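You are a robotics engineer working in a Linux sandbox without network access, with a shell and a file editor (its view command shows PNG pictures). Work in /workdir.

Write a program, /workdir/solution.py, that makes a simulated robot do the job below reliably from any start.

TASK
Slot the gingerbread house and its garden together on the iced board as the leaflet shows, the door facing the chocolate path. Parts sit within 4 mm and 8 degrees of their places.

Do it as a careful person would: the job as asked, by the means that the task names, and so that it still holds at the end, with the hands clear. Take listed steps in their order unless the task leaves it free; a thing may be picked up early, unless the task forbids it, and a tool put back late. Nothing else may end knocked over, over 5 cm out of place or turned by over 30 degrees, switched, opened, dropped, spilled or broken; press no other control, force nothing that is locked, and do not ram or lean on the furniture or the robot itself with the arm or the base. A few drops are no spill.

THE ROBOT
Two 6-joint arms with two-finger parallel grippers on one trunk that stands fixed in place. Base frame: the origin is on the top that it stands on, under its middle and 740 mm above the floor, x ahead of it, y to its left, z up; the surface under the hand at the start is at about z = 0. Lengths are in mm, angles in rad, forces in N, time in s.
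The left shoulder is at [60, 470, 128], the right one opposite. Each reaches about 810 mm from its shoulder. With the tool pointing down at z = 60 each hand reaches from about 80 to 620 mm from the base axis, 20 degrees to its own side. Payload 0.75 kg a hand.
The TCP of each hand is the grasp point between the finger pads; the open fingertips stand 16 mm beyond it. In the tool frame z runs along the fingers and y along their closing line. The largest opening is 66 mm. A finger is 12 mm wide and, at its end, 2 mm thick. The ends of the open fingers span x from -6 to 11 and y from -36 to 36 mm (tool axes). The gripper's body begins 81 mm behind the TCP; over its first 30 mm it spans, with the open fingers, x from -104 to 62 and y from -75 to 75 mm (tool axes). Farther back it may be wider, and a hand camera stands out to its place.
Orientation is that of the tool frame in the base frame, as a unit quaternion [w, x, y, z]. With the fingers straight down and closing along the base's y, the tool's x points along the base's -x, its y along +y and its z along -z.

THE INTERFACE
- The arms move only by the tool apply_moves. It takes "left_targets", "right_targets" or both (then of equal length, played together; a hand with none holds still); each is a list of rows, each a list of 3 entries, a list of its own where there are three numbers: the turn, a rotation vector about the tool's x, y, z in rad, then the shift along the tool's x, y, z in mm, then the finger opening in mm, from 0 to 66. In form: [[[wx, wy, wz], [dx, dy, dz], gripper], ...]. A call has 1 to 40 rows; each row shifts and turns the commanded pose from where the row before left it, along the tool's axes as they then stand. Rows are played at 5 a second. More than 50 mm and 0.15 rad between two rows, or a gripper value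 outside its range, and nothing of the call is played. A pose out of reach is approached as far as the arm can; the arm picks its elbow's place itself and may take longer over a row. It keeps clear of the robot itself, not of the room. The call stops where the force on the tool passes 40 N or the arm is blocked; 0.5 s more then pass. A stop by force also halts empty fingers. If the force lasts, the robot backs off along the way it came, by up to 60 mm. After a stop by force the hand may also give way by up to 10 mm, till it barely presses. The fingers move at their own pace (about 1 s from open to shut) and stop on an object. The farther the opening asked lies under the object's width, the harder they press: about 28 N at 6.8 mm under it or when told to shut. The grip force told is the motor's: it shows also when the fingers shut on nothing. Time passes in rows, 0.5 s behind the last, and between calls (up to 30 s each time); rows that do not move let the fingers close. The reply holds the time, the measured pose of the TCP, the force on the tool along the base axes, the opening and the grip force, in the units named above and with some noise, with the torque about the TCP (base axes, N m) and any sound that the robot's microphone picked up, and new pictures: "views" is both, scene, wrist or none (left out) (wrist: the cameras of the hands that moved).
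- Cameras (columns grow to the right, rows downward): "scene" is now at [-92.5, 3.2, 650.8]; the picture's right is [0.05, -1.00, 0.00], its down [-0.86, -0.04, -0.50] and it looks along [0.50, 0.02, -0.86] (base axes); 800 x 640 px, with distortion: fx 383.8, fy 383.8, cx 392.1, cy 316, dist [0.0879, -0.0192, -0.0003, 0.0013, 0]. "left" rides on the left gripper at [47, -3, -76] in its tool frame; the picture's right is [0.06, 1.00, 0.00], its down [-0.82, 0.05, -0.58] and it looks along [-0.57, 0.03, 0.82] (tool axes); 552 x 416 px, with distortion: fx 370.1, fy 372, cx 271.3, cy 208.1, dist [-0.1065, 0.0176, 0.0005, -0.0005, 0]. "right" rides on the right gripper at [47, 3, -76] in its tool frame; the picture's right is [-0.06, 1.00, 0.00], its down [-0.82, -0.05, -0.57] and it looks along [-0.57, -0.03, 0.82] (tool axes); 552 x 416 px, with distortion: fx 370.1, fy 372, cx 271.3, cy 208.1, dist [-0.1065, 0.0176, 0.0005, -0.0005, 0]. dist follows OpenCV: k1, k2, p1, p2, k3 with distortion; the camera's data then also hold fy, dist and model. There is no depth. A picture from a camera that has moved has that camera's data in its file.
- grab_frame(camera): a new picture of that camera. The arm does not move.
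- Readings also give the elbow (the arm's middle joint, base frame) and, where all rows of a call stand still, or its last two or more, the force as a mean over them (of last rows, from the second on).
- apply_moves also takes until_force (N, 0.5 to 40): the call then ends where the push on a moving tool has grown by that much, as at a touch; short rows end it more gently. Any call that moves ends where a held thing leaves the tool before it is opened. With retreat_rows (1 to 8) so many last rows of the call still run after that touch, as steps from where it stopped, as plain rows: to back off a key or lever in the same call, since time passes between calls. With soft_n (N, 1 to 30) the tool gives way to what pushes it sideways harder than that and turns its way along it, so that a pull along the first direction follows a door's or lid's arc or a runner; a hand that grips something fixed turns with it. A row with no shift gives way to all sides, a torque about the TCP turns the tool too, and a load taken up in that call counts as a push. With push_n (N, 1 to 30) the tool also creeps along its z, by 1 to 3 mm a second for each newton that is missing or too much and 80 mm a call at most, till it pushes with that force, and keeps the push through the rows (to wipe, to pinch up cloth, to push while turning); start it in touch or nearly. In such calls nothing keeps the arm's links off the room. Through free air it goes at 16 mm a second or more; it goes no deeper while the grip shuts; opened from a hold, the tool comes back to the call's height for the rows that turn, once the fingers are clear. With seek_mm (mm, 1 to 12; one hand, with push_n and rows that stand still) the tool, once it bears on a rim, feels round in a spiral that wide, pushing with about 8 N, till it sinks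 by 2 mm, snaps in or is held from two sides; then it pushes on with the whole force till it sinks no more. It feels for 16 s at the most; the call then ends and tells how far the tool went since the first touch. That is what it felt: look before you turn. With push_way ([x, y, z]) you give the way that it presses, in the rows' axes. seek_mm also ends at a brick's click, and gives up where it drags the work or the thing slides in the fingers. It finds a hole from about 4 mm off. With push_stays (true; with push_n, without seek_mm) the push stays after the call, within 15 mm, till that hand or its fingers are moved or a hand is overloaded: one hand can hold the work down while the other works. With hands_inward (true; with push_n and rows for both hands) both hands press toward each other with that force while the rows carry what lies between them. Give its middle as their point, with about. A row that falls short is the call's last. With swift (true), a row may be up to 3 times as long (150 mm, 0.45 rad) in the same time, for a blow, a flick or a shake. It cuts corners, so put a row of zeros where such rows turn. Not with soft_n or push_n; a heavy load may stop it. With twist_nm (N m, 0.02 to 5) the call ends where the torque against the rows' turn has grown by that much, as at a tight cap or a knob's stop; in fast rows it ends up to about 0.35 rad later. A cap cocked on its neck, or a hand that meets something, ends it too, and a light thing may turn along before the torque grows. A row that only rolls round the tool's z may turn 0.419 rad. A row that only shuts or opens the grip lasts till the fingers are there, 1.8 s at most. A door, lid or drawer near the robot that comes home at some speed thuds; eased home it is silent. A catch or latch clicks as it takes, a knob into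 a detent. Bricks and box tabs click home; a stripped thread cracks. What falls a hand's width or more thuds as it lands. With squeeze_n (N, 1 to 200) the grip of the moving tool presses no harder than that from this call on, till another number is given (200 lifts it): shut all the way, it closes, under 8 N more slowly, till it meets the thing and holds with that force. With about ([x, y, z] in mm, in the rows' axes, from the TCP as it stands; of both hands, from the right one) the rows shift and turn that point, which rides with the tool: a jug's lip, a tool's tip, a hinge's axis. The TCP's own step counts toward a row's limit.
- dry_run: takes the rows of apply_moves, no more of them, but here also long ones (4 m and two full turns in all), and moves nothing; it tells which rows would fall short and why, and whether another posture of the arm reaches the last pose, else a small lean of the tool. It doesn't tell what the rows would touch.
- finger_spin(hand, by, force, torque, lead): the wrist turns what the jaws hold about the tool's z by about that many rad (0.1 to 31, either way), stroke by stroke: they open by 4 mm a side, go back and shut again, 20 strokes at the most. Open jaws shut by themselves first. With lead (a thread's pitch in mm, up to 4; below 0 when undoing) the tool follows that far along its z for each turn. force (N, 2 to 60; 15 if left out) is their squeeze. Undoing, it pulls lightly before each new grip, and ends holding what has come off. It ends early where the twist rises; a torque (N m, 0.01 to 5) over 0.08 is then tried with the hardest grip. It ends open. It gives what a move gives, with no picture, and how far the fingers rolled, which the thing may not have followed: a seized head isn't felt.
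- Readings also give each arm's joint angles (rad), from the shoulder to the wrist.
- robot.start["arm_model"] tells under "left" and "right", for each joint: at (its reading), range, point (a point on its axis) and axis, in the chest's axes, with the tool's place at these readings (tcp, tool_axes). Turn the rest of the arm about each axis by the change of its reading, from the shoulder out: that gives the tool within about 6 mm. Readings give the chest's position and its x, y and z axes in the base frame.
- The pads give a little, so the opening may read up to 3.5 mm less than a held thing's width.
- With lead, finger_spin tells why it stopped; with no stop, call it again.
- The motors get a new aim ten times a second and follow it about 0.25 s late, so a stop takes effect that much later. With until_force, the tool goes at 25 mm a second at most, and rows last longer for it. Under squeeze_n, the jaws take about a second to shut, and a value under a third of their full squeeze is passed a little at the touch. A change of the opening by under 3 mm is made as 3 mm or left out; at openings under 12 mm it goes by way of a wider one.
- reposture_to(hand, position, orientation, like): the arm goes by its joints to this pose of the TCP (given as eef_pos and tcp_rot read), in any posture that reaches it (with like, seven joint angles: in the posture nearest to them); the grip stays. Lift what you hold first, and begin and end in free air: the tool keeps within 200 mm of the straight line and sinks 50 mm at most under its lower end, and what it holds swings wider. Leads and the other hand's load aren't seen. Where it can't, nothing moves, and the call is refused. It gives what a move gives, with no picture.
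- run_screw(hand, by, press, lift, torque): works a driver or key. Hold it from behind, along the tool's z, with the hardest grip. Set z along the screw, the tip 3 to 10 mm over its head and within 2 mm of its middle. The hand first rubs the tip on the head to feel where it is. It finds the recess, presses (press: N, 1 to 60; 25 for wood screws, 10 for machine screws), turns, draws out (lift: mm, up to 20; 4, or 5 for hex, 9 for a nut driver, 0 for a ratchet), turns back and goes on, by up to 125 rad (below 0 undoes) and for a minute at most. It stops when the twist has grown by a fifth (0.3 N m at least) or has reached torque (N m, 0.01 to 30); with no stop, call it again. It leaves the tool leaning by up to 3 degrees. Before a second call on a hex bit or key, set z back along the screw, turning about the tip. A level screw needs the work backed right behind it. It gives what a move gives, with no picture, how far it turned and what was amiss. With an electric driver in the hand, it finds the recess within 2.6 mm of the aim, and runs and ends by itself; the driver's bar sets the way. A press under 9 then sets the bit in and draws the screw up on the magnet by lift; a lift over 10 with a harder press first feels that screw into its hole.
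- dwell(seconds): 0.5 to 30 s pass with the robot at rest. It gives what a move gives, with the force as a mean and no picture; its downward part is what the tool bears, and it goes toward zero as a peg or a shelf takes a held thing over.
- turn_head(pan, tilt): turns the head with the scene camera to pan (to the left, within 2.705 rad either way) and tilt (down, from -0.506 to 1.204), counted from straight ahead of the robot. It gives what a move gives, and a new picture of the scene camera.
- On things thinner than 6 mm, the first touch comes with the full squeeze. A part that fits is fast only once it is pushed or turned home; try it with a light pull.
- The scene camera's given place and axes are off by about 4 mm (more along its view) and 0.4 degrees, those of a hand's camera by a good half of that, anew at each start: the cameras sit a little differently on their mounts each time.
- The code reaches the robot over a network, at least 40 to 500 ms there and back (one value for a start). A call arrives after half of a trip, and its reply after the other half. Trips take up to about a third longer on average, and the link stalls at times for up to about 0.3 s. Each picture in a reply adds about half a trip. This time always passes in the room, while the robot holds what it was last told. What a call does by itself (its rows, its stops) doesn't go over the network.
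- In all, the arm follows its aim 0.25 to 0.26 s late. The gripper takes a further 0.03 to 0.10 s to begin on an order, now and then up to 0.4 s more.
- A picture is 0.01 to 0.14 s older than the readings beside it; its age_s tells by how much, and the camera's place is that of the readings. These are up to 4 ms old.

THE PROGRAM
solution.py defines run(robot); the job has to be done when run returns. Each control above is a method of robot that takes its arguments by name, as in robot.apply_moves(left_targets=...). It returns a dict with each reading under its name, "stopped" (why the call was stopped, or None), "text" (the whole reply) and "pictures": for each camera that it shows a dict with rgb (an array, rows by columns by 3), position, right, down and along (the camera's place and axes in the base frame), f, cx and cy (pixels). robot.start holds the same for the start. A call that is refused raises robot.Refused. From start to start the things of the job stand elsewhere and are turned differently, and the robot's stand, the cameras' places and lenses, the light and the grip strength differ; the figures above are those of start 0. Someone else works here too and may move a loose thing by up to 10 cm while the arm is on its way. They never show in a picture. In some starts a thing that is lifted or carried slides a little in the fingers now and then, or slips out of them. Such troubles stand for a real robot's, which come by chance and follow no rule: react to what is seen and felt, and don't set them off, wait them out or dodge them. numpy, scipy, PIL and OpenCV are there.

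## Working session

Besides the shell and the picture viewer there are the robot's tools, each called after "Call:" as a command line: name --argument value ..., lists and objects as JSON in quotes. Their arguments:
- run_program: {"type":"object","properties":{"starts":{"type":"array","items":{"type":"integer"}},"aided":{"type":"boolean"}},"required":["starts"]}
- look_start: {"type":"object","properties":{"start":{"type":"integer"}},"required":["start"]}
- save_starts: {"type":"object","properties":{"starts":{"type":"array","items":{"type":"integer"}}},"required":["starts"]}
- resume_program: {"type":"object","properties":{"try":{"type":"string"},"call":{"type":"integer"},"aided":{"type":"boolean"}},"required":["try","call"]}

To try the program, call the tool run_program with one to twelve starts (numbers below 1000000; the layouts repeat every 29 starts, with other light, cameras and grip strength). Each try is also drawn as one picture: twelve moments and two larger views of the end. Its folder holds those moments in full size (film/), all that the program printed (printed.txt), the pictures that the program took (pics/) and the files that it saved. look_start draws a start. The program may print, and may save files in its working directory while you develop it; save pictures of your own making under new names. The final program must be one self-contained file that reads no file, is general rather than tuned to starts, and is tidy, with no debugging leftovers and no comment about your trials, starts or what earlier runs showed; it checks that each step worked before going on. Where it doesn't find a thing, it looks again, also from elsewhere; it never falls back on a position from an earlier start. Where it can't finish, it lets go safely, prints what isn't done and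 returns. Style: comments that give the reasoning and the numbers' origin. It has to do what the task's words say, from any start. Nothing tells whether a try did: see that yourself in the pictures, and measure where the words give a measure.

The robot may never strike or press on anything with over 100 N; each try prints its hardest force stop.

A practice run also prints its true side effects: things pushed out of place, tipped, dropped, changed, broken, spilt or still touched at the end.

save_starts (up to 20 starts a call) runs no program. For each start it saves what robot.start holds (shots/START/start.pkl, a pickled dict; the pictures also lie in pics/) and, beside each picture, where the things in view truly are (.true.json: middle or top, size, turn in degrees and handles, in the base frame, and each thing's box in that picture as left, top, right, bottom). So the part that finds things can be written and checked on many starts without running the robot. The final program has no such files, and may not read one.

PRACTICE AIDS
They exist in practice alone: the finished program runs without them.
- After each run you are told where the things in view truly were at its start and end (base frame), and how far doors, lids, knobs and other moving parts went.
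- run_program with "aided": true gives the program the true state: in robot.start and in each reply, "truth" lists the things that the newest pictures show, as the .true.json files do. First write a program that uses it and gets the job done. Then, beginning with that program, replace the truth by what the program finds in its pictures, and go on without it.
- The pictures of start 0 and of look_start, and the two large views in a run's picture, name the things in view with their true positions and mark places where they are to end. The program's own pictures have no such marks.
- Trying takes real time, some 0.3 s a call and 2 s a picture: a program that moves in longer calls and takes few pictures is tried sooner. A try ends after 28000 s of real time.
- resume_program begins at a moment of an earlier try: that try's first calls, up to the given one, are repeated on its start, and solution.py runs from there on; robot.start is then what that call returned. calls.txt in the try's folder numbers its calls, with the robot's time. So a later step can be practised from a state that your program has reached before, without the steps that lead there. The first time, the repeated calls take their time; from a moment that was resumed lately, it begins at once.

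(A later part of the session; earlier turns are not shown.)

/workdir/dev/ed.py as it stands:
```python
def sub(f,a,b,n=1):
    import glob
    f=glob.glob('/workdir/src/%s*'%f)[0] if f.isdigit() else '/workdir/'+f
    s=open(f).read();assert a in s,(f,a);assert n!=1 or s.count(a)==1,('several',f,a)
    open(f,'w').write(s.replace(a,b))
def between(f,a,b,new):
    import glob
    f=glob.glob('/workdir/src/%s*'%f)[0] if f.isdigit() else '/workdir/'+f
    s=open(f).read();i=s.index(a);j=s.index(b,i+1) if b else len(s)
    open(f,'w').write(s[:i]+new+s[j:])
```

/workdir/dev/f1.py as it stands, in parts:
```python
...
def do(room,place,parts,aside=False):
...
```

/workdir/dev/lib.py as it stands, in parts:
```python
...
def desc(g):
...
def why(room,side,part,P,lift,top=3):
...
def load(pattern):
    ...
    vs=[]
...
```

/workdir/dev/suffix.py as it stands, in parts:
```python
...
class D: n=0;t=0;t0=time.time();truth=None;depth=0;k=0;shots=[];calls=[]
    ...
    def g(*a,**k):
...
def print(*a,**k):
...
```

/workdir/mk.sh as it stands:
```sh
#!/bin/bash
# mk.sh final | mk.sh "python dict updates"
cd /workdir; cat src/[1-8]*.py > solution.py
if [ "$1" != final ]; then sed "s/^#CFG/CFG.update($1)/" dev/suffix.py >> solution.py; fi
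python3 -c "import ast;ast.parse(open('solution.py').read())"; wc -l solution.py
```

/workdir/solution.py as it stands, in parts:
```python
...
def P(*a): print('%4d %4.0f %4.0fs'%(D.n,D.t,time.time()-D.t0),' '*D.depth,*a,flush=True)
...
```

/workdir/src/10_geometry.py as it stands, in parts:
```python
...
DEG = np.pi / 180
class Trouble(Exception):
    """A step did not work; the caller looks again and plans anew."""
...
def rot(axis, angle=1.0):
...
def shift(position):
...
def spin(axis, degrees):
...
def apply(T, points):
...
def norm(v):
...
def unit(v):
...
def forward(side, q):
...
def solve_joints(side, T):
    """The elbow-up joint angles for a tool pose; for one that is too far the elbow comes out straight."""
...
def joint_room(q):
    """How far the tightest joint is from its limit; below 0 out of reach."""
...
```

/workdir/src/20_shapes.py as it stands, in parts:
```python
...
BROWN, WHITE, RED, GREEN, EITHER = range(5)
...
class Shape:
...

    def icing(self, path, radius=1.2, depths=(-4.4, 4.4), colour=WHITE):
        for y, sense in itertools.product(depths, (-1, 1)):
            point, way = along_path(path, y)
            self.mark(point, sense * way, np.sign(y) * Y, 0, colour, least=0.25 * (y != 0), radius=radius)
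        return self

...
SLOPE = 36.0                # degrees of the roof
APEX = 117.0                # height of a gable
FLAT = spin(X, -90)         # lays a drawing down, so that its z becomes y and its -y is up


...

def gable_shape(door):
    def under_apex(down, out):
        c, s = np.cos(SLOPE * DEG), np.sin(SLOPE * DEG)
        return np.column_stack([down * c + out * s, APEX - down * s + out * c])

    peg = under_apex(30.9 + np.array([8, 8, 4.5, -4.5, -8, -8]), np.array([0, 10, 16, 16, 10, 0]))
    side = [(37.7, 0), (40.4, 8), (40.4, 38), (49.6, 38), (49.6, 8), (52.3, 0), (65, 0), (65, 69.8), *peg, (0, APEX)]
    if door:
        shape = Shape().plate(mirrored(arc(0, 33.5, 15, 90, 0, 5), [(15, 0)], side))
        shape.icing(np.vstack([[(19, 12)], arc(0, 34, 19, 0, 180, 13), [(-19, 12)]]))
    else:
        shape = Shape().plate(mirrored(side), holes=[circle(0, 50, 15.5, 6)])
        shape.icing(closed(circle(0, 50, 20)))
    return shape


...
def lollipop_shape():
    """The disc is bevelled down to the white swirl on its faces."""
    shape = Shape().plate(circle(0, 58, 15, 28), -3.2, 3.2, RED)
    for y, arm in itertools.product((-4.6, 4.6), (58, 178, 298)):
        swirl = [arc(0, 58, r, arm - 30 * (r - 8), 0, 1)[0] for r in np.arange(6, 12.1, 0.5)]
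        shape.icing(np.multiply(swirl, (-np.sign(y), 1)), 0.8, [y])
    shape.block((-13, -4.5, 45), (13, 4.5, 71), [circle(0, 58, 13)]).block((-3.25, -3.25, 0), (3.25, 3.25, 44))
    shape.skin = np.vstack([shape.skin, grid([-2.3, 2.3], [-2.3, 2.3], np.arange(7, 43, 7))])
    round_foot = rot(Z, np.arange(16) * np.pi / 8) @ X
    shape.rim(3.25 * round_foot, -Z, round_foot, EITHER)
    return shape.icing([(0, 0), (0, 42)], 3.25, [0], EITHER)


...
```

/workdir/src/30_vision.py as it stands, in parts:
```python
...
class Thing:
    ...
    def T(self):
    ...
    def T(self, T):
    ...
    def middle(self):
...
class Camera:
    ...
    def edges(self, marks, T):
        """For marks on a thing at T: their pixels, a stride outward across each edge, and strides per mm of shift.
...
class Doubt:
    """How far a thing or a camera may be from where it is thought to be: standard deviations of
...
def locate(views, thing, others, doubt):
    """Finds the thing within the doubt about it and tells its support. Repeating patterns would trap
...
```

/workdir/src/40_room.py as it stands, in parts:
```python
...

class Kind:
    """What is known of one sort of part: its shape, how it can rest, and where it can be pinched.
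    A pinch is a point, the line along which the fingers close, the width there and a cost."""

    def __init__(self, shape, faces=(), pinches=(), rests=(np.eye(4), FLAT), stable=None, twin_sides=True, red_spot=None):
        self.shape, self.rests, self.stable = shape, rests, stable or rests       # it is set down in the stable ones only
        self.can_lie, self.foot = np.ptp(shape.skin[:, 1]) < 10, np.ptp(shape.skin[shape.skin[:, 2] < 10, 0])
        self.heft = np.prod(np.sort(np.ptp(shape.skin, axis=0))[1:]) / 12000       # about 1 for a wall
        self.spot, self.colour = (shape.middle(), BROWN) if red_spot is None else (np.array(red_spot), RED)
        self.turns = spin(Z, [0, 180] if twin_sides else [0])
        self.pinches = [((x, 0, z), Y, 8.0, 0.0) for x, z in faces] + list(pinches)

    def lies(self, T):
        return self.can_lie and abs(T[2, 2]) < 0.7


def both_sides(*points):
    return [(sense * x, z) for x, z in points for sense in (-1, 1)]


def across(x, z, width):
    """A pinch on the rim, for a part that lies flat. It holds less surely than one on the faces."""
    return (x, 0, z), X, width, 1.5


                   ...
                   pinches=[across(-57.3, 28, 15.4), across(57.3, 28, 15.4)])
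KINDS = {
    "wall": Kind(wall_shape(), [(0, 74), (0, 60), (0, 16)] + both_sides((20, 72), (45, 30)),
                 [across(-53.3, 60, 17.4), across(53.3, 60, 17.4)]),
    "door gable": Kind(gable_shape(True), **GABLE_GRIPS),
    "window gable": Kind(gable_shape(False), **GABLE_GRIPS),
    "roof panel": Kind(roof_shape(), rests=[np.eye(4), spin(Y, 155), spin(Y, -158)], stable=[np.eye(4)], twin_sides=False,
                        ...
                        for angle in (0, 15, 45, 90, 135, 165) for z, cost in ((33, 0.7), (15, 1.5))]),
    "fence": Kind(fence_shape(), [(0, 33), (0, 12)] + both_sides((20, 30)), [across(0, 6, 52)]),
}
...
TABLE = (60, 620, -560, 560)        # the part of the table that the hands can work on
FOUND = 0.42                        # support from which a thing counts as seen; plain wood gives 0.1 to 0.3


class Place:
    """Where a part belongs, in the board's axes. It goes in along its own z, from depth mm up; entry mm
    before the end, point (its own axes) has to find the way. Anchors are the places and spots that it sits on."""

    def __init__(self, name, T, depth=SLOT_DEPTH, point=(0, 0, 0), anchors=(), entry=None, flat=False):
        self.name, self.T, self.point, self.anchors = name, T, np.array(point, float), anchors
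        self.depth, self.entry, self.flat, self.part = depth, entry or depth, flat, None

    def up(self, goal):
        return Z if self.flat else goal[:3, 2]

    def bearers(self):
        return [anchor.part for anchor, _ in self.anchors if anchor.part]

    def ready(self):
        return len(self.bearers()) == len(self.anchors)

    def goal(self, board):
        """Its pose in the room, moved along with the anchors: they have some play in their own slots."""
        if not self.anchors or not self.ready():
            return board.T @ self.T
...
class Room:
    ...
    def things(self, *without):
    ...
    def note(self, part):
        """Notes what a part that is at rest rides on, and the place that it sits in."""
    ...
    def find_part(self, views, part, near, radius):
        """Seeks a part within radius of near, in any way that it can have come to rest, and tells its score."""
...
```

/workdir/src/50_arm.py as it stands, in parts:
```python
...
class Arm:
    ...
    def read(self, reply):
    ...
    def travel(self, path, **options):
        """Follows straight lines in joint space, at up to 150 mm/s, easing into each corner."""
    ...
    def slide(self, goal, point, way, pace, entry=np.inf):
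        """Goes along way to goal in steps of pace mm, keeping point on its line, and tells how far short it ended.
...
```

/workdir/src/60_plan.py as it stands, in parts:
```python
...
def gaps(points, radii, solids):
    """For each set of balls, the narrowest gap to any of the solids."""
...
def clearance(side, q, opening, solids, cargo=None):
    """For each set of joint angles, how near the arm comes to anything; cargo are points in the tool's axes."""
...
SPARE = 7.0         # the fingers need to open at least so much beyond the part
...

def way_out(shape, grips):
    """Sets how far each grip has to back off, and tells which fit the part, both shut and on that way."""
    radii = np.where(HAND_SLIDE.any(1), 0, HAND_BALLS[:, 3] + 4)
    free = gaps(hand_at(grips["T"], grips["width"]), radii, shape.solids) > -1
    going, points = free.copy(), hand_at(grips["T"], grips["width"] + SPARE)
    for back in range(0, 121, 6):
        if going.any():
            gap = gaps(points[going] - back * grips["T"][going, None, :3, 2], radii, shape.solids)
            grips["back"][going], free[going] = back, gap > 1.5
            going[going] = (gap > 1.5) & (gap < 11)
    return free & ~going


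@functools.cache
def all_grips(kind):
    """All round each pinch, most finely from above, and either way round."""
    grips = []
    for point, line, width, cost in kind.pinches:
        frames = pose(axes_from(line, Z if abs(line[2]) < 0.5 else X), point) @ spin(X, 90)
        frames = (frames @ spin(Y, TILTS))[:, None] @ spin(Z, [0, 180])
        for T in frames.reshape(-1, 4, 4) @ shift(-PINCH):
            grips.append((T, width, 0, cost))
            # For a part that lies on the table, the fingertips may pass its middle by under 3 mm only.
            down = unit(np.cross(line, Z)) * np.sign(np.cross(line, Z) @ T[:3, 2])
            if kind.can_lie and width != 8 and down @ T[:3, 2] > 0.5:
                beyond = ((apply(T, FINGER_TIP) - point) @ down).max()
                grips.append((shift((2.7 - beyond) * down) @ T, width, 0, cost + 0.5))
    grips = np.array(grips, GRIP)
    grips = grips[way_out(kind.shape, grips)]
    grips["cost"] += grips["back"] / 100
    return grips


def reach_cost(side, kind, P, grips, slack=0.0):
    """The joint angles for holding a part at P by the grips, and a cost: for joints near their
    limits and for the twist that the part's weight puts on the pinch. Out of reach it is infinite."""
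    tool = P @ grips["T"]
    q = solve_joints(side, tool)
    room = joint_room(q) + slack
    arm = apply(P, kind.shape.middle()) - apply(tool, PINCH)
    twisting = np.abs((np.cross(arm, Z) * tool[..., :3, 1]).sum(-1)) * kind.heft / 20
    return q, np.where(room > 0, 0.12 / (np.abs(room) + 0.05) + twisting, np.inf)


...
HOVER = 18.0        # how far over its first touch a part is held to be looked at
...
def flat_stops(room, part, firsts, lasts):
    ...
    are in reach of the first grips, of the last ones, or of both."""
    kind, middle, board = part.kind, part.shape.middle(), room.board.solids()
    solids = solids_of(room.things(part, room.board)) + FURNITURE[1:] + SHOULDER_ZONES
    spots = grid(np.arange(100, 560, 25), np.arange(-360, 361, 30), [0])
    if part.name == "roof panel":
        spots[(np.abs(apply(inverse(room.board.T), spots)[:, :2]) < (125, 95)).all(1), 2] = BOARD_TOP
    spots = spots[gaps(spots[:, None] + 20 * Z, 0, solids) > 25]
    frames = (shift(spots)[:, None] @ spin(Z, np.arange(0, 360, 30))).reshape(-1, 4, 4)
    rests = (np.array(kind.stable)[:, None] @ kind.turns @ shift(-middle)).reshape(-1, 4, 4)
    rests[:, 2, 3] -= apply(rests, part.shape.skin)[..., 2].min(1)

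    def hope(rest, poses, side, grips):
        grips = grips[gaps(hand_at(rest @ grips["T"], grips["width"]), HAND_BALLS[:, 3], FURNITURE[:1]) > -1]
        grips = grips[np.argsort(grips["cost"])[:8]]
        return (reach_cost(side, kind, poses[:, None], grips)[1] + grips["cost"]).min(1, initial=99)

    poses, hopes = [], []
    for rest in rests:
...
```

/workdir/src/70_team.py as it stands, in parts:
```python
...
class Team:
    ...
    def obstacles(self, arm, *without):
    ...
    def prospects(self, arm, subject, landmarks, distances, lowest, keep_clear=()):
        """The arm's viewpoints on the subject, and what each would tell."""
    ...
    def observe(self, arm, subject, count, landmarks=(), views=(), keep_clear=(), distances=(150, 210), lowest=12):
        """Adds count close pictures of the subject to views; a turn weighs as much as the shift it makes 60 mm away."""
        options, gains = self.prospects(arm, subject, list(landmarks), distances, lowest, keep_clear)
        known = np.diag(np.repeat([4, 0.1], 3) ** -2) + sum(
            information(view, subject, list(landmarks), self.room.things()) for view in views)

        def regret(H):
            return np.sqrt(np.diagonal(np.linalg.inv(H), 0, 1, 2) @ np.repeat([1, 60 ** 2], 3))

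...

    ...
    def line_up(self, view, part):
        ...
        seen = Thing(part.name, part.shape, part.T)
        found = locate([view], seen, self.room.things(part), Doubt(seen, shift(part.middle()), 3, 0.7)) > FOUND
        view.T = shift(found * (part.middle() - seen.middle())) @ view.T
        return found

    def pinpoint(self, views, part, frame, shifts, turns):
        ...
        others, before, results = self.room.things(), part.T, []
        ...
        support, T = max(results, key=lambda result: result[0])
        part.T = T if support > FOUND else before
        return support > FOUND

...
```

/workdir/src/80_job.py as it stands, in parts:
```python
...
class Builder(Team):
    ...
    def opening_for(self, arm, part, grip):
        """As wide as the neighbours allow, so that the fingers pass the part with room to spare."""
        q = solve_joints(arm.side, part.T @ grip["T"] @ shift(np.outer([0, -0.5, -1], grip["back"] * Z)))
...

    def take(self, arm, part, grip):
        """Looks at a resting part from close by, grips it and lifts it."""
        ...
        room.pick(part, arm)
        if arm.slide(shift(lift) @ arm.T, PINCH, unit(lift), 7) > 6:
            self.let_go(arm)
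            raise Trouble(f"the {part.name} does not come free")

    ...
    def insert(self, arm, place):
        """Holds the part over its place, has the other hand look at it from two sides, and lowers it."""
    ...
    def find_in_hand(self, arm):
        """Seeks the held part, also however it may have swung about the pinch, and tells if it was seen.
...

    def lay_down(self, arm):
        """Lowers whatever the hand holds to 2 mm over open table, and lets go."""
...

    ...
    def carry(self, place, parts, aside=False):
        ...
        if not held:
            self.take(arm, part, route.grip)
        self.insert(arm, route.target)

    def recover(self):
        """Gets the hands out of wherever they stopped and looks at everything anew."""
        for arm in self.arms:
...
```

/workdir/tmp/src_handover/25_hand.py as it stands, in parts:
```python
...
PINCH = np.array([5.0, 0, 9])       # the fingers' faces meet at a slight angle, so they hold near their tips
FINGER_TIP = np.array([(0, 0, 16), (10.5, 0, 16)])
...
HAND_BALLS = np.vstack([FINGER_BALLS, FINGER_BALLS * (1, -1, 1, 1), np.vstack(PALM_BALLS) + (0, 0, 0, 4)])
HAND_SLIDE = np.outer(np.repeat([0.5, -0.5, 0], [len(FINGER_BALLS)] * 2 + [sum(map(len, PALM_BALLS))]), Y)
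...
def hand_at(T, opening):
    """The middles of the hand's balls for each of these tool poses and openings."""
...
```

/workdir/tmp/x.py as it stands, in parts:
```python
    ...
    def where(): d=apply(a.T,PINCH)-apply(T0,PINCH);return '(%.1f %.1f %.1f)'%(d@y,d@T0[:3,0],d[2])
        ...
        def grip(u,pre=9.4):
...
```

```bash
cd /workdir; cp -r src tmp/src_095; cat > tmp/e.py <<'EOF'
from ed import *
# lollipop swirl
sub('20','def icing(self, path, radius=1.2, depths=(-4.4, 4.4), colour=WHITE):','def icing(self, path, radius=1.2, depths=(-4.4, 4.4), colour=WHITE, least=0.25):')
sub('20','least=0.25 * (y != 0), radius=radius)','least=least * (y != 0), radius=radius)')
sub('20','"""The disc is bevelled down to the white swirl on its faces."""','"""The disc is bevelled down to the white swirl on its faces, which is too fine to show at a slant."""')
sub('20','(-np.sign(y), 1)), 0.8, [y])','(-np.sign(y), 1)), 0.8, [y], least=0.55)')
# pegs
between('20','def gable_shape(door):','    side = [(37.7','''def under_apex(down, out):
    """A gable's x and z, so far down its slope and so far out of it."""
    c, s = np.cos(SLOPE * DEG), np.sin(SLOPE * DEG)
    return np.column_stack([down * c + out * s, APEX - down * s + out * c])


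def gable_shape(door):
    peg = under_apex(PEG + np.array([8, 8, 4.5, -4.5, -8, -8]), np.array([0, 10, 16, 16, 10, 0]))
''')
sub('20',"APEX = 117.0                # height of a gable\n","APEX = 117.0                # height of a gable\nPEG = 30.9                  # how far down its slopes the pegs for the roof stand\n")
between('40','class Kind:','def both_sides','''FOUND = 0.42        # support from which a thing counts as seen; plain wood gives 0.1 to 0.3
# A biscuit that has fallen may lie flat, or stand or lean on any of its edges.
PLATE_RESTS = [FLAT] + [spin(X, lean) @ spin(Y, edge) for lean in (0, 22, 45, 68) for edge in range(0, 360, 45 if lean > 60 else 90)]


class Kind:
    """What is known of one sort of part: its shape, how it can rest, and where it can be pinched.
    A pinch is a point, the line along which the fingers close, the width there and a cost."""

    def __init__(self, shape, faces=(), pinches=(), rests=PLATE_RESTS, stable=(np.eye(4), FLAT), twin_sides=True, red_spot=None):
        self.shape, self.rests, self.stable = shape, rests, list(stable)        # it is set down in the stable ones only
        self.can_lie, self.foot = np.ptp(shape.skin[:, 1]) < 10, np.ptp(shape.skin[shape.skin[:, 2] < 10, 0])
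        self.heft = np.prod(np.sort(np.ptp(shape.skin, axis=0))[1:]) / 12000       # about 1 for a wall
        self.spot, self.colour = (shape.middle(), BROWN) if red_spot is None else (np.array(red_spot), RED)
        self.found = FOUND if red_spot is None else 0.35        # a lollipop has few clear edges
        self.turns = spin(Z, [0, 180] if twin_sides else [0])
        self.pinches = [((x, 0, z), Y, 8.0, 0.0) for x, z in faces] + list(pinches)

    def lies(self, T):
        return self.can_lie and abs(T[2, 2]) < 0.7


''')
sub('40',"FOUND = 0.42                        # support from which a thing counts as seen; plain wood gives 0.1 to 0.3\n","")
between('40','def across(x, z, width):','KINDS = {','''def across(x, z, width, slant=0):
    """A pinch on the rim, for a part that lies flat. It holds less surely than one on the faces."""
    return (x, 0, z), rot(Y, slant * DEG) @ X, width, 1.5


GABLE_GRIPS = dict(faces=[(0, 98), (0, 85)] + both_sides((22, 84), (42, 66), (52, 50), (28, 12)),
                   pinches=[across(x, z, 15.4) for x, z in both_sides((57.3, 20))]
                   + [across(x, z, 16, np.sign(x) * SLOPE) for x, z in both_sides(*under_apex(PEG, np.array([6, 9])))])
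''')
sub('40','[across(-53.3, 60, 17.4), across(53.3, 60, 17.4)]),','[across(x, z, 16.8) for x, z in both_sides((53.6, 57))]),')
sub('40','[across(0, 6, 52)]),','[across(x, 25, 50, 90) for x in (-14.4, 0, 14.4)]),')
sub('70','locate([view], seen, self.room.things(part), Doubt(seen, shift(part.middle()), 3, 0.7)) > FOUND','locate([view], seen, self.room.things(part), Doubt(seen, shift(part.middle()), 3, 0.7)) > part.kind.found')
sub('70','''        part.T = T if support > FOUND else before
        return support > FOUND''','''        part.T = T if support > part.kind.found else before
        return support > part.kind.found''')
sub('70','''        options, gains = self.prospects(arm, subject, list(landmarks), distances, lowest, keep_clear)
        known''','''        options, gains = self.prospects(arm, subject, list(landmarks), distances, lowest, keep_clear)
        for view in views:      # another picture from the same spot would mislead in the same way
            fresh = norm((forward(arm.side, options) @ arm.camera - view.T)[:, :3, 3]) > 40
            options, gains = options[fresh], gains[fresh]
        known''')
between('60','def way_out(shape, grips):','@functools.cache','''def way_out(kind, grips):
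    """Sets how far each grip has to back off, and tells which fit the part, both shut and on that way.
    A finger that comes down in a notch of a wall or a gable tapers, so it may nudge that aside a little."""
    radii, solids = np.where(HAND_SLIDE.any(1), 0, HAND_BALLS[:, 3] + 4), kind.shape.solids
    least = np.where(kind.can_lie and kind.heft > 0.8 and grips["width"] > 8, -1, 1.5) * np.ones(len(grips))
    free = gaps(hand_at(grips["T"], grips["width"]), radii, solids) > -1
    going, points = free.copy(), hand_at(grips["T"], grips["width"] + SPARE)
    for back in range(0, 121, 6):
        if going.any():
            gap = gaps(points[going] - back * grips["T"][going, None, :3, 2], radii, solids)
            grips["back"][going], free[going] = back, gap > least[going]
            going[going] = free[going] & (gap < 11)
    return free & ~going


''')
sub('60','''            down = unit(np.cross(line, Z)) * np.sign(np.cross(line, Z) @ T[:3, 2])
''','''            down = unit(np.cross(line, Z if abs(line[2]) < 0.9 else X))
            down *= np.sign(down @ T[:3, 2])
''')
sub('60','grips = grips[way_out(kind.shape, grips)]','grips = grips[way_out(kind, grips)]')
sub('60','''    """The joint angles for holding a part at P by the grips, and a cost: for joints near their
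    limits and for the twist that the part's weight puts on the pinch. Out of reach it is infinite."""
    tool = P @ grips["T"]
    q = solve_joints(side, tool)
    room = joint_room(q) + slack
    arm = apply(P, kind.shape.middle()) - apply(tool, PINCH)
    twisting = np.abs((np.cross(arm, Z) * tool[..., :3, 1]).sum(-1)) * kind.heft / 20
    return q, np.where(room > 0, 0.12 / (np.abs(room) + 0.05) + twisting, np.inf)
''','''    """The joint angles for holding a part at P by the grips, and a cost: for joints near their limits, for an
    outstretched arm, which makes small steps poorly, and for twisting. Out of reach it is infinite."""
    tool = P @ grips["T"]
    q = solve_joints(side, tool)
    room, stretch = joint_room(q) + slack, 2 * np.maximum(1.1 - q[..., 2], 0)
    return q, np.where(room > 0, 0.12 / (np.abs(room) + 0.05) + stretch + twisting(kind, P, tool), np.inf)
''')
sub('60','def reach_cost(','''def twisting(kind, P, tool):
    """How hard a part's weight twists the pinch; 1 is a wall that is held 20 mm beside its middle."""
    lever = apply(P, kind.shape.middle()) - apply(tool, PINCH)
    return np.abs((np.cross(lever, Z) * tool[..., :3, 1]).sum(-1)) * kind.heft / 20


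def reach_cost(''')
sub('60','''    rests = (np.array(kind.stable)[:, None] @ kind.turns @ shift(-middle)).reshape(-1, 4, 4)
''','''    # A fence that can only be held by its tips and its foot is stood on end, which bares its faces.
    on_end = part.name == "fence" and not any((grips["width"] == 8).any() for grips in firsts.values())
    rests = (np.array(kind.stable + [spin(Y, 90)] * on_end)[:, None] @ kind.turns @ shift(-middle)).reshape(-1, 4, 4)
''')
between('80','''        """As wide as the neighbours allow''','    def take(','''        """As wide as the neighbours and the part's own notches allow, so that the fingers pass it with room to spare."""
        tools, solids = part.T @ grip["T"] @ shift(np.outer([0, -0.5, -1], grip["back"] * Z)), self.obstacles(arm, part)
        options = np.minimum(grip["width"] + SPARE + np.array([0, 3, 6, 10]), 66)
        gap = [min(clearance(arm.side, solve_joints(arm.side, tools), opening, solids).min(),
                   gaps(hand_at(tools, opening), 0, part.solids()).min()) for opening in options]
        return options[np.argmax(gap + options / 100)]

''')
sub('80','''        if arm.slide(shift(lift) @ arm.T, PINCH, unit(lift), 7) > 6:
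''','''        if arm.slide(shift(lift) @ arm.T, PINCH, unit(lift), 7) > HOVER - 3:
''')
sub('80','''            self.take(arm, part, route.grip)
        self.insert(arm, route.target)
''','''            self.take(arm, part, route.grip)
            if part.kind.can_lie and arm.grip["width"] > 8 and twisting(part.kind, part.T, arm.T) > 1.2:
                return self.dangle(arm)
        self.insert(arm, route.target)
''')
sub('80','''    def lay_down(self, arm):''','''    def dangle(self, arm):
        """A pinch on the rim may let a large part swing down, so that is lifted by its whole length and looked at."""
        length = norm(apply(arm.load.local, arm.load.shape.skin) - PINCH).max()
        q = solve_joints(arm.side, shift(np.linspace(0 * Z, length * Z, 6)) @ arm.T)
        arm.travel(q[np.logical_and.accumulate(joint_room(q) > -0.1)])
        if not self.find_in_hand(arm):
            raise Trouble(f"the {arm.load.name} is not seen in the hand")

    def lay_down(self, arm):''')
EOF
./py tmp/e.py; python3 - <<'EOF'
import re
s=open('/workdir/src/60_plan.py').read()
s=s.replace('''least = np.where(kind.can_lie and kind.heft > 0.8 and grips["width"] > 8, -1, 1.5) * np.ones(len(grips))''','''least = np.where((grips["width"] > 8) * kind.can_lie * (kind.heft > 0.8), -1, 1.5)''')
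open('/workdir/src/60_plan.py','w').write(s)
EOF
cat dev/f1.py; cat > tmp/a.py <<'EOF'
from lib import *
for n in 'wall','door gable','window gable','fence','tree','man','snowman':
    k=KINDS[n];g=all_grips(k);r=g[g['width']>8];print(n,'heft %.2f'%k.heft,len(g),len(r))
    if n in('wall','door gable','fence'):
        low=r[(apply(r['T'],FINGER_TIP)[...,1].max(1)<3)&(r['T'][:,1,2]>.45)&(apply(r['T'],PINCH)[:,0]>=-1)]
        for x in low[::2]: print('   ',desc(x))
EOF
./py tmp/a.py
```

```text
from lib import *
def do(room,place,parts,aside=False):
    s=''
    for leg in range(4):
        t=time.time()
        rs=[(find_route(room,p,place,aside),p) for p in parts()]
        r,p=min(rs,key=lambda x:x[0].cost)
        if r is NO_ROUTE:
            s+='??';p=[p for p in parts() if not p.place][0];break
        s+='%s%.0f%s'%(r.side[0].upper(),r.cost,'' if r.target is place else 't' if r.target.flat else 's')
        if V: print('   ',p.name,r.side,'%.1f'%r.cost,desc(r.grip),(room.board.T@r.target.T)[:3,3],'%.1fs'%(time.time()-t))
        p.T=room.board.T@r.target.T;room.note(p)
        if aside or r.target is place: return s
    if not aside: p.T=room.board.T@place.T;room.note(p)
    return s
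V='v' in sys.argv
if __name__=='__main__':
  for n in [int(a) for a in sys.argv[1:] if a!='v']:
    room=true_room(n);out=[];t=time.time();room.put_in_order()
    for p in room.parts[10:]: room.note(p)
    for p in room.parts[10:]:
        if room.in_the_way(p): out.append('[%s:%s]'%(p.name[:3],do(room,[q for q in room.places if q.name==p.name][0],lambda:[p],True)))
    for k,place in enumerate(room.places):
        out.append(place.name[:3]+':'+do(room,place,lambda:[p for p in room.parts if p.name==place.name and p.place not in room.places[:k]]))
    print(n,' '.join(out),'%.0fs'%(time.time()-t),flush=True)
wall heft 0.95 330 76
    [54. -6. 57.] w17 z[ 0.   0.7 -0.7] x[0.  0.7 0.7] b30 c2.3
    [54. -6. 57.] w17 z[ 0.   0.9 -0.5] x[0.  0.5 0.9] b24 c2.2
    [54. -5. 57.] w17 z[ 0.   1.  -0.3] x[0.  0.3 1. ] b24 c2.2
    [54. -4. 57.] w17 z[0. 1. 0.] x[0. 0. 1.] b18 c2.2
    [54. -5. 57.] w17 z[0.  1.  0.3] x[-0.  -0.3  1. ] b24 c2.2
    [54. -6. 57.] w17 z[0.  0.9 0.5] x[-0.  -0.5  0.9] b24 c2.2
    [54. -6. 57.] w17 z[0.  0.7 0.7] x[ 0.   0.7 -0.7] b30 c2.3
door gable heft 1.27 570 224
    [57. -6. 20.] w15 z[ 0.   0.7 -0.7] x[0.  0.7 0.7] b30 c2.3
    [57. -6. 20.] w15 z[ 0.   0.9 -0.5] x[ 0.  -0.5 -0.9] b24 c2.2
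    [57. -5. 20.] w15 z[ 0.   1.  -0.3] x[ 0.  -0.3 -1. ] b24 c2.2
    [57. -4. 20.] w15 z[0. 1. 0.] x[ 0. -0. -1.] b18 c2.2
    [57. -5. 20.] w15 z[0.  1.  0.3] x[ 0.   0.3 -1. ] b24 c2.2
    [57. -6. 20.] w15 z[0.  0.9 0.5] x[ 0.   0.5 -0.9] b24 c2.2
    [ 29.  -6. 104.] w16 z[-0.4  0.7 -0.6] x[0.4 0.7 0.6] b30 c2.3
    [ 29.  -5. 104.] w16 z[-0.2  1.  -0.2] x[0.6 0.3 0.8] b24 c2.2
    [ 29.  -4. 104.] w16 z[ 0.  1. -0.] x[-0.6 -0.  -0.8] b18 c2.2
    [ 29.  -5. 104.] w16 z[0.2 1.  0.2] x[-0.6  0.3 -0.8] b24 c2.2
    [ 29.  -6. 104.] w16 z[0.3 0.9 0.4] x[-0.5  0.5 -0.7] b24 c2.2
    [ 30.  -6. 106.] w16 z[-0.4  0.7 -0.6] x[0.4 0.7 0.6] b24 c2.2
    [ 30.  -6. 106.] w16 z[-0.3  0.9 -0.4] x[0.5 0.5 0.7] b24 c2.2
    [ 30.  -5. 106.] w16 z[-0.2  1.  -0.2] x[0.6 0.3 0.8] b24 c2.2
    [ 30.  -4. 106.] w16 z[ 0.  1. -0.] x[0.6 0.  0.8] b18 c2.2
    [ 30.  -5. 106.] w16 z[0.2 1.  0.2] x[ 0.6 -0.3  0.8] b24 c2.2
    [ 30.  -6. 106.] w16 z[0.3 0.9 0.4] x[ 0.5 -0.5  0.7] b24 c2.2
    [ 30.  -6. 106.] w16 z[0.4 0.7 0.6] x[-0.4  0.7 -0.6] b30 c2.3
window gable heft 1.27 570 224
fence heft 0.30 504 264
    [ 0. -6. 25.] w50 z[-0.7  0.7 -0. ] x[ 0.7  0.7 -0. ] b30 c2.3
    [ 0. -6. 25.] w50 z[-0.5  0.9 -0. ] x[0.9 0.5 0. ] b24 c2.2
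    [ 0. -5. 25.] w50 z[-0.3  1.  -0. ] x[1.  0.3 0. ] b18 c2.2
    [ 0. -4. 25.] w50 z[ 0.  1. -0.] x[1. 0. 0.] b18 c2.2
    [ 0. -5. 25.] w50 z[ 0.3  1.  -0. ] x[ 1.  -0.3  0. ] b18 c2.2
    [ 0. -6. 25.] w50 z[ 0.5  0.9 -0. ] x[ 0.9 -0.5  0. ] b24 c2.2
    [ 0. -6. 25.] w50 z[ 0.7  0.7 -0. ] x[ 0.7 -0.7  0. ] b30 c2.3
    [14. -6. 25.] w50 z[-0.7  0.7 -0. ] x[ 0.7  0.7 -0. ] b30 c2.3
    [14. -6. 25.] w50 z[-0.5  0.9 -0. ] x[0.9 0.5 0. ] b24 c2.2
    [14. -5. 25.] w50 z[-0.3  1.  -0. ] x[1.  0.3 0. ] b18 c2.2
    [14. -4. 25.] w50 z[ 0.  1. -0.] x[1. 0. 0.] b18 c2.2
    [14. -5. 25.] w50 z[ 0.3  1.  -0. ] x[ 1.  -0.3  0. ] b18 c2.2
    [14. -6. 25.] w50 z[ 0.5  0.9 -0. ] x[ 0.9 -0.5  0. ] b24 c2.2
    [14. -6. 25.] w50 z[ 0.7  0.7 -0. ] x[ 0.7 -0.7  0. ] b30 c2.3
tree heft 0.40 392 184
man heft 0.41 277 68
snowman heft 0.31 370 162
```

```bash
cd /workdir; sed -i 's/both_sides((53.6, 57))/both_sides((53.6, 60))/' src/40_room.py; cat > tmp/a.py <<'EOF'
import sys;sys.argv.append('v')
from f1 import *
from multiprocessing import Pool
import io,contextlib
def one(s):
    o=io.StringIO()
    with contextlib.redirect_stdout(o):
        f=sorted(glob.glob('runs/093_start%d/dbg/*find_*.pkl'%s))[-1];b,vs,d=load(f[5:-4]);room=b.room
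        p=[p for p in room.parts if not p.known][0];T=p.T;t=time.time();p.T=np.eye(4)
        sc=room.find_part(vs,p,d['near'],50);print(s,p.name,'%.2f'%sc,p.middle(),norm(p.middle()-apply(T,p.shape.middle())).round(1),'%.0fs'%(time.time()-t))
        room.note(p);place=[q for q in room.places if q.name==p.name and not q.part][0]
        print(do(room,place,lambda:[p]))
    return o.getvalue()
with Pool(2) as P:
    for r in P.imap(one,[13,23,8,14,3]): print(r,end='')
EOF
time ./py tmp/a.py; cat runs/093_start21/printed.txt | grep -v '^$' | tail -8 | cut -c1-200
```

```text
13 door gable 0.79 [300.95 415.04  22.71] 0.0 6s
    door gable left 15.1 [-29.  -4. 104.] w16 z[-0.  1. -0.] x[ 0.6 -0.  -0.8] b18 c2.2 [550. 300.  -0.] 5.7s
    door gable left 1.3 [ 0.  0. 98.] w8 z[-0.4  0.  -0.9] x[ 0.9 -0.  -0.4] b36 c0.4 [317.71  43.76  26.  ] 0.6s
L15tL1
23 door gable 0.71 [432.79 372.47  21.56] 0.0 6s
    door gable left 7.0 [-30.   0. 106.] w16 z[ 0.3  0.9 -0.4] x[-0.5  0.5  0.7] b30 c1.8 [319.4  21.   26. ] 1.5s
L7
8 door gable 0.82 [327.86 368.84  22.61] 0.0 6s
    door gable left 15.0 [-29.  -4. 104.] w16 z[-0.  1. -0.] x[ 0.6 -0.  -0.8] b18 c2.2 [550. 210.  -0.] 3.8s
    door gable left 1.3 [ 0.  0. 98.] w8 z[-0.4  0.  -0.9] x[-0.9  0.   0.4] b36 c0.4 [284.6  29.5  26. ] 0.6s
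L15tL1
14 wall 0.81 [231.16 371.57  17.58] 0.0 6s
    wall left 17.6 [54.  5. 60.] w17 z[-0.  -1.   0.3] x[0.  0.3 1. ] b24 c2.2 [527.    80.16   4.  ] 3.7s
    wall left 5.3 [54.  6. 60.] w17 z[-0.  -0.9 -0.5] x[ 0.   0.5 -0.9] b24 c2.2 [312.33 -15.39  14.  ] 0.3s
L18tL5
3 window gable 0.82 [456.85 374.63  76.56] 0.0 3s
    window gable left 1.2 [ 0.  0. 98.] w8 z[-0.4  0.  -0.9] x[ 0.9 -0.  -0.4] b36 c0.4 [275.62  39.61  26.  ] 1.5s
L1
 283  554  355s   overview
 283  554  356s  route wall None inf   0s
 283  554  356s  DRAG find_shove [218.8 468.5  17.7] None 0s
 283  554  357s  DRAG find_sweep [218.8 468.5  17.7] None 1s
Trying again: no wall can be brought to its place.
END wall 1.0 0.2; END wall None; END window gable None; END door gable None; END roof panel None; END roof panel None; END chimney None; END tree None; END tree None; END man None; END snowman None; E
TRUE wall 0.6; wall [-89.4  -0.2   0. ]; wind [-363.1   36.4  -17.5]; door [-358.    67.3  -17.5]; roof [415.4  29.6 -94.7]; roof [322.9  29.6 -94.7]; chim [ 236.8 -108.1 -124.6]; tree [-122.8   13.2 
 284  558  359s  finished
real	0m23.359s
user	0m42.620s
sys	0m0.754s
```

```bash
cd /workdir; grep '^CFG.update' runs/093_start13/solution.py; cat > tmp/a.py <<'EOF'
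import sys;sys.argv.append('v')
from f1 import *
b,vs,d=load('093_start21/state_0283');room=b.room
p=[p for p in room.parts if p.name=='wall' and not p.place][0];place=[q for q in room.places if q.name==p.name and not q.part][0];print(p.T)
why(room,'left',p,p.T,28*Z)
print(do(room,place,lambda:[p]))
for n in range(29):
    s=pickle.load(open('shots/%d/start.pkl'%n,'rb'));k=int(10*sum(s['left_eef_pos'])+10*sum(s['right_eef_pos'][:2]));print(n,k%4,45+k%31,end=' | ')
EOF
time ./py tmp/a.py
```

```text
CFG.update(verbose=0,troubles=9,look=1,drop=[('wall',1),('wall',2),('door gable',1),('window gable',1)])
[[ -0.11   0.29  -0.95 262.56]
 [  0.99   0.04  -0.1  473.15]
 [  0.01  -0.96  -0.29  31.1 ]
 [  0.     0.     0.     1.  ]]
      left [-54.  -6.  60.] w17 z[0.  0.9 0.5] x[-0.  -0.5  0.9] b24 c2.2 gaps [-5.2 -0.8 -5.2] room room [0.18 0.24 0.23] [-0.3 -0.2  2.6 -0.1  1.  -0.3]
      left [-54.  -6.  60.] w17 z[0.  0.7 0.7] x[-0.  -0.7  0.7] b30 c2.3 gaps [-7.5 -7.5 -7.2] door gable room [0.32 0.4  0.36] [-0.2  0.   2.4 -0.1  1.2 -0.2]
      left [-54.  -6.  60.] w17 z[0.  0.7 0.7] x[ 0.   0.7 -0.7] b30 c2.3 gaps [-12.1  -0.3 -12.1] room room [-0.02 -0.02 -0.01] [-0.2 -0.   2.5 -0.1  1.2  2.9]
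??
0 1 52 | 1 1 74 | 2 1 75 | 3 3 68 | 4 1 55 | 5 0 68 | 6 1 53 | 7 1 52 | 8 2 67 | 9 1 72 | 10 3 65 | 11 2 48 | 12 2 55 | 13 2 59 | 14 0 67 | 15 1 61 | 16 2 47 | 17 0 71 | 18 2 53 | 19 0 51 | 20 1 70 | 21 3 70 | 22 0 53 | 23 2 55 | 24 1 51 | 25 0 68 | 26 0 62 | 27 3 72 | 28 1 73 | 
real	0m2.638s
user	0m2.002s
sys	0m0.200s
```

```bash
cd /workdir; ./mk.sh "verbose=0,troubles=6,drop=[('wall',1),('wall',2),('door gable',1),('window gable',1)]"
```

```text
2595 solution.py
```

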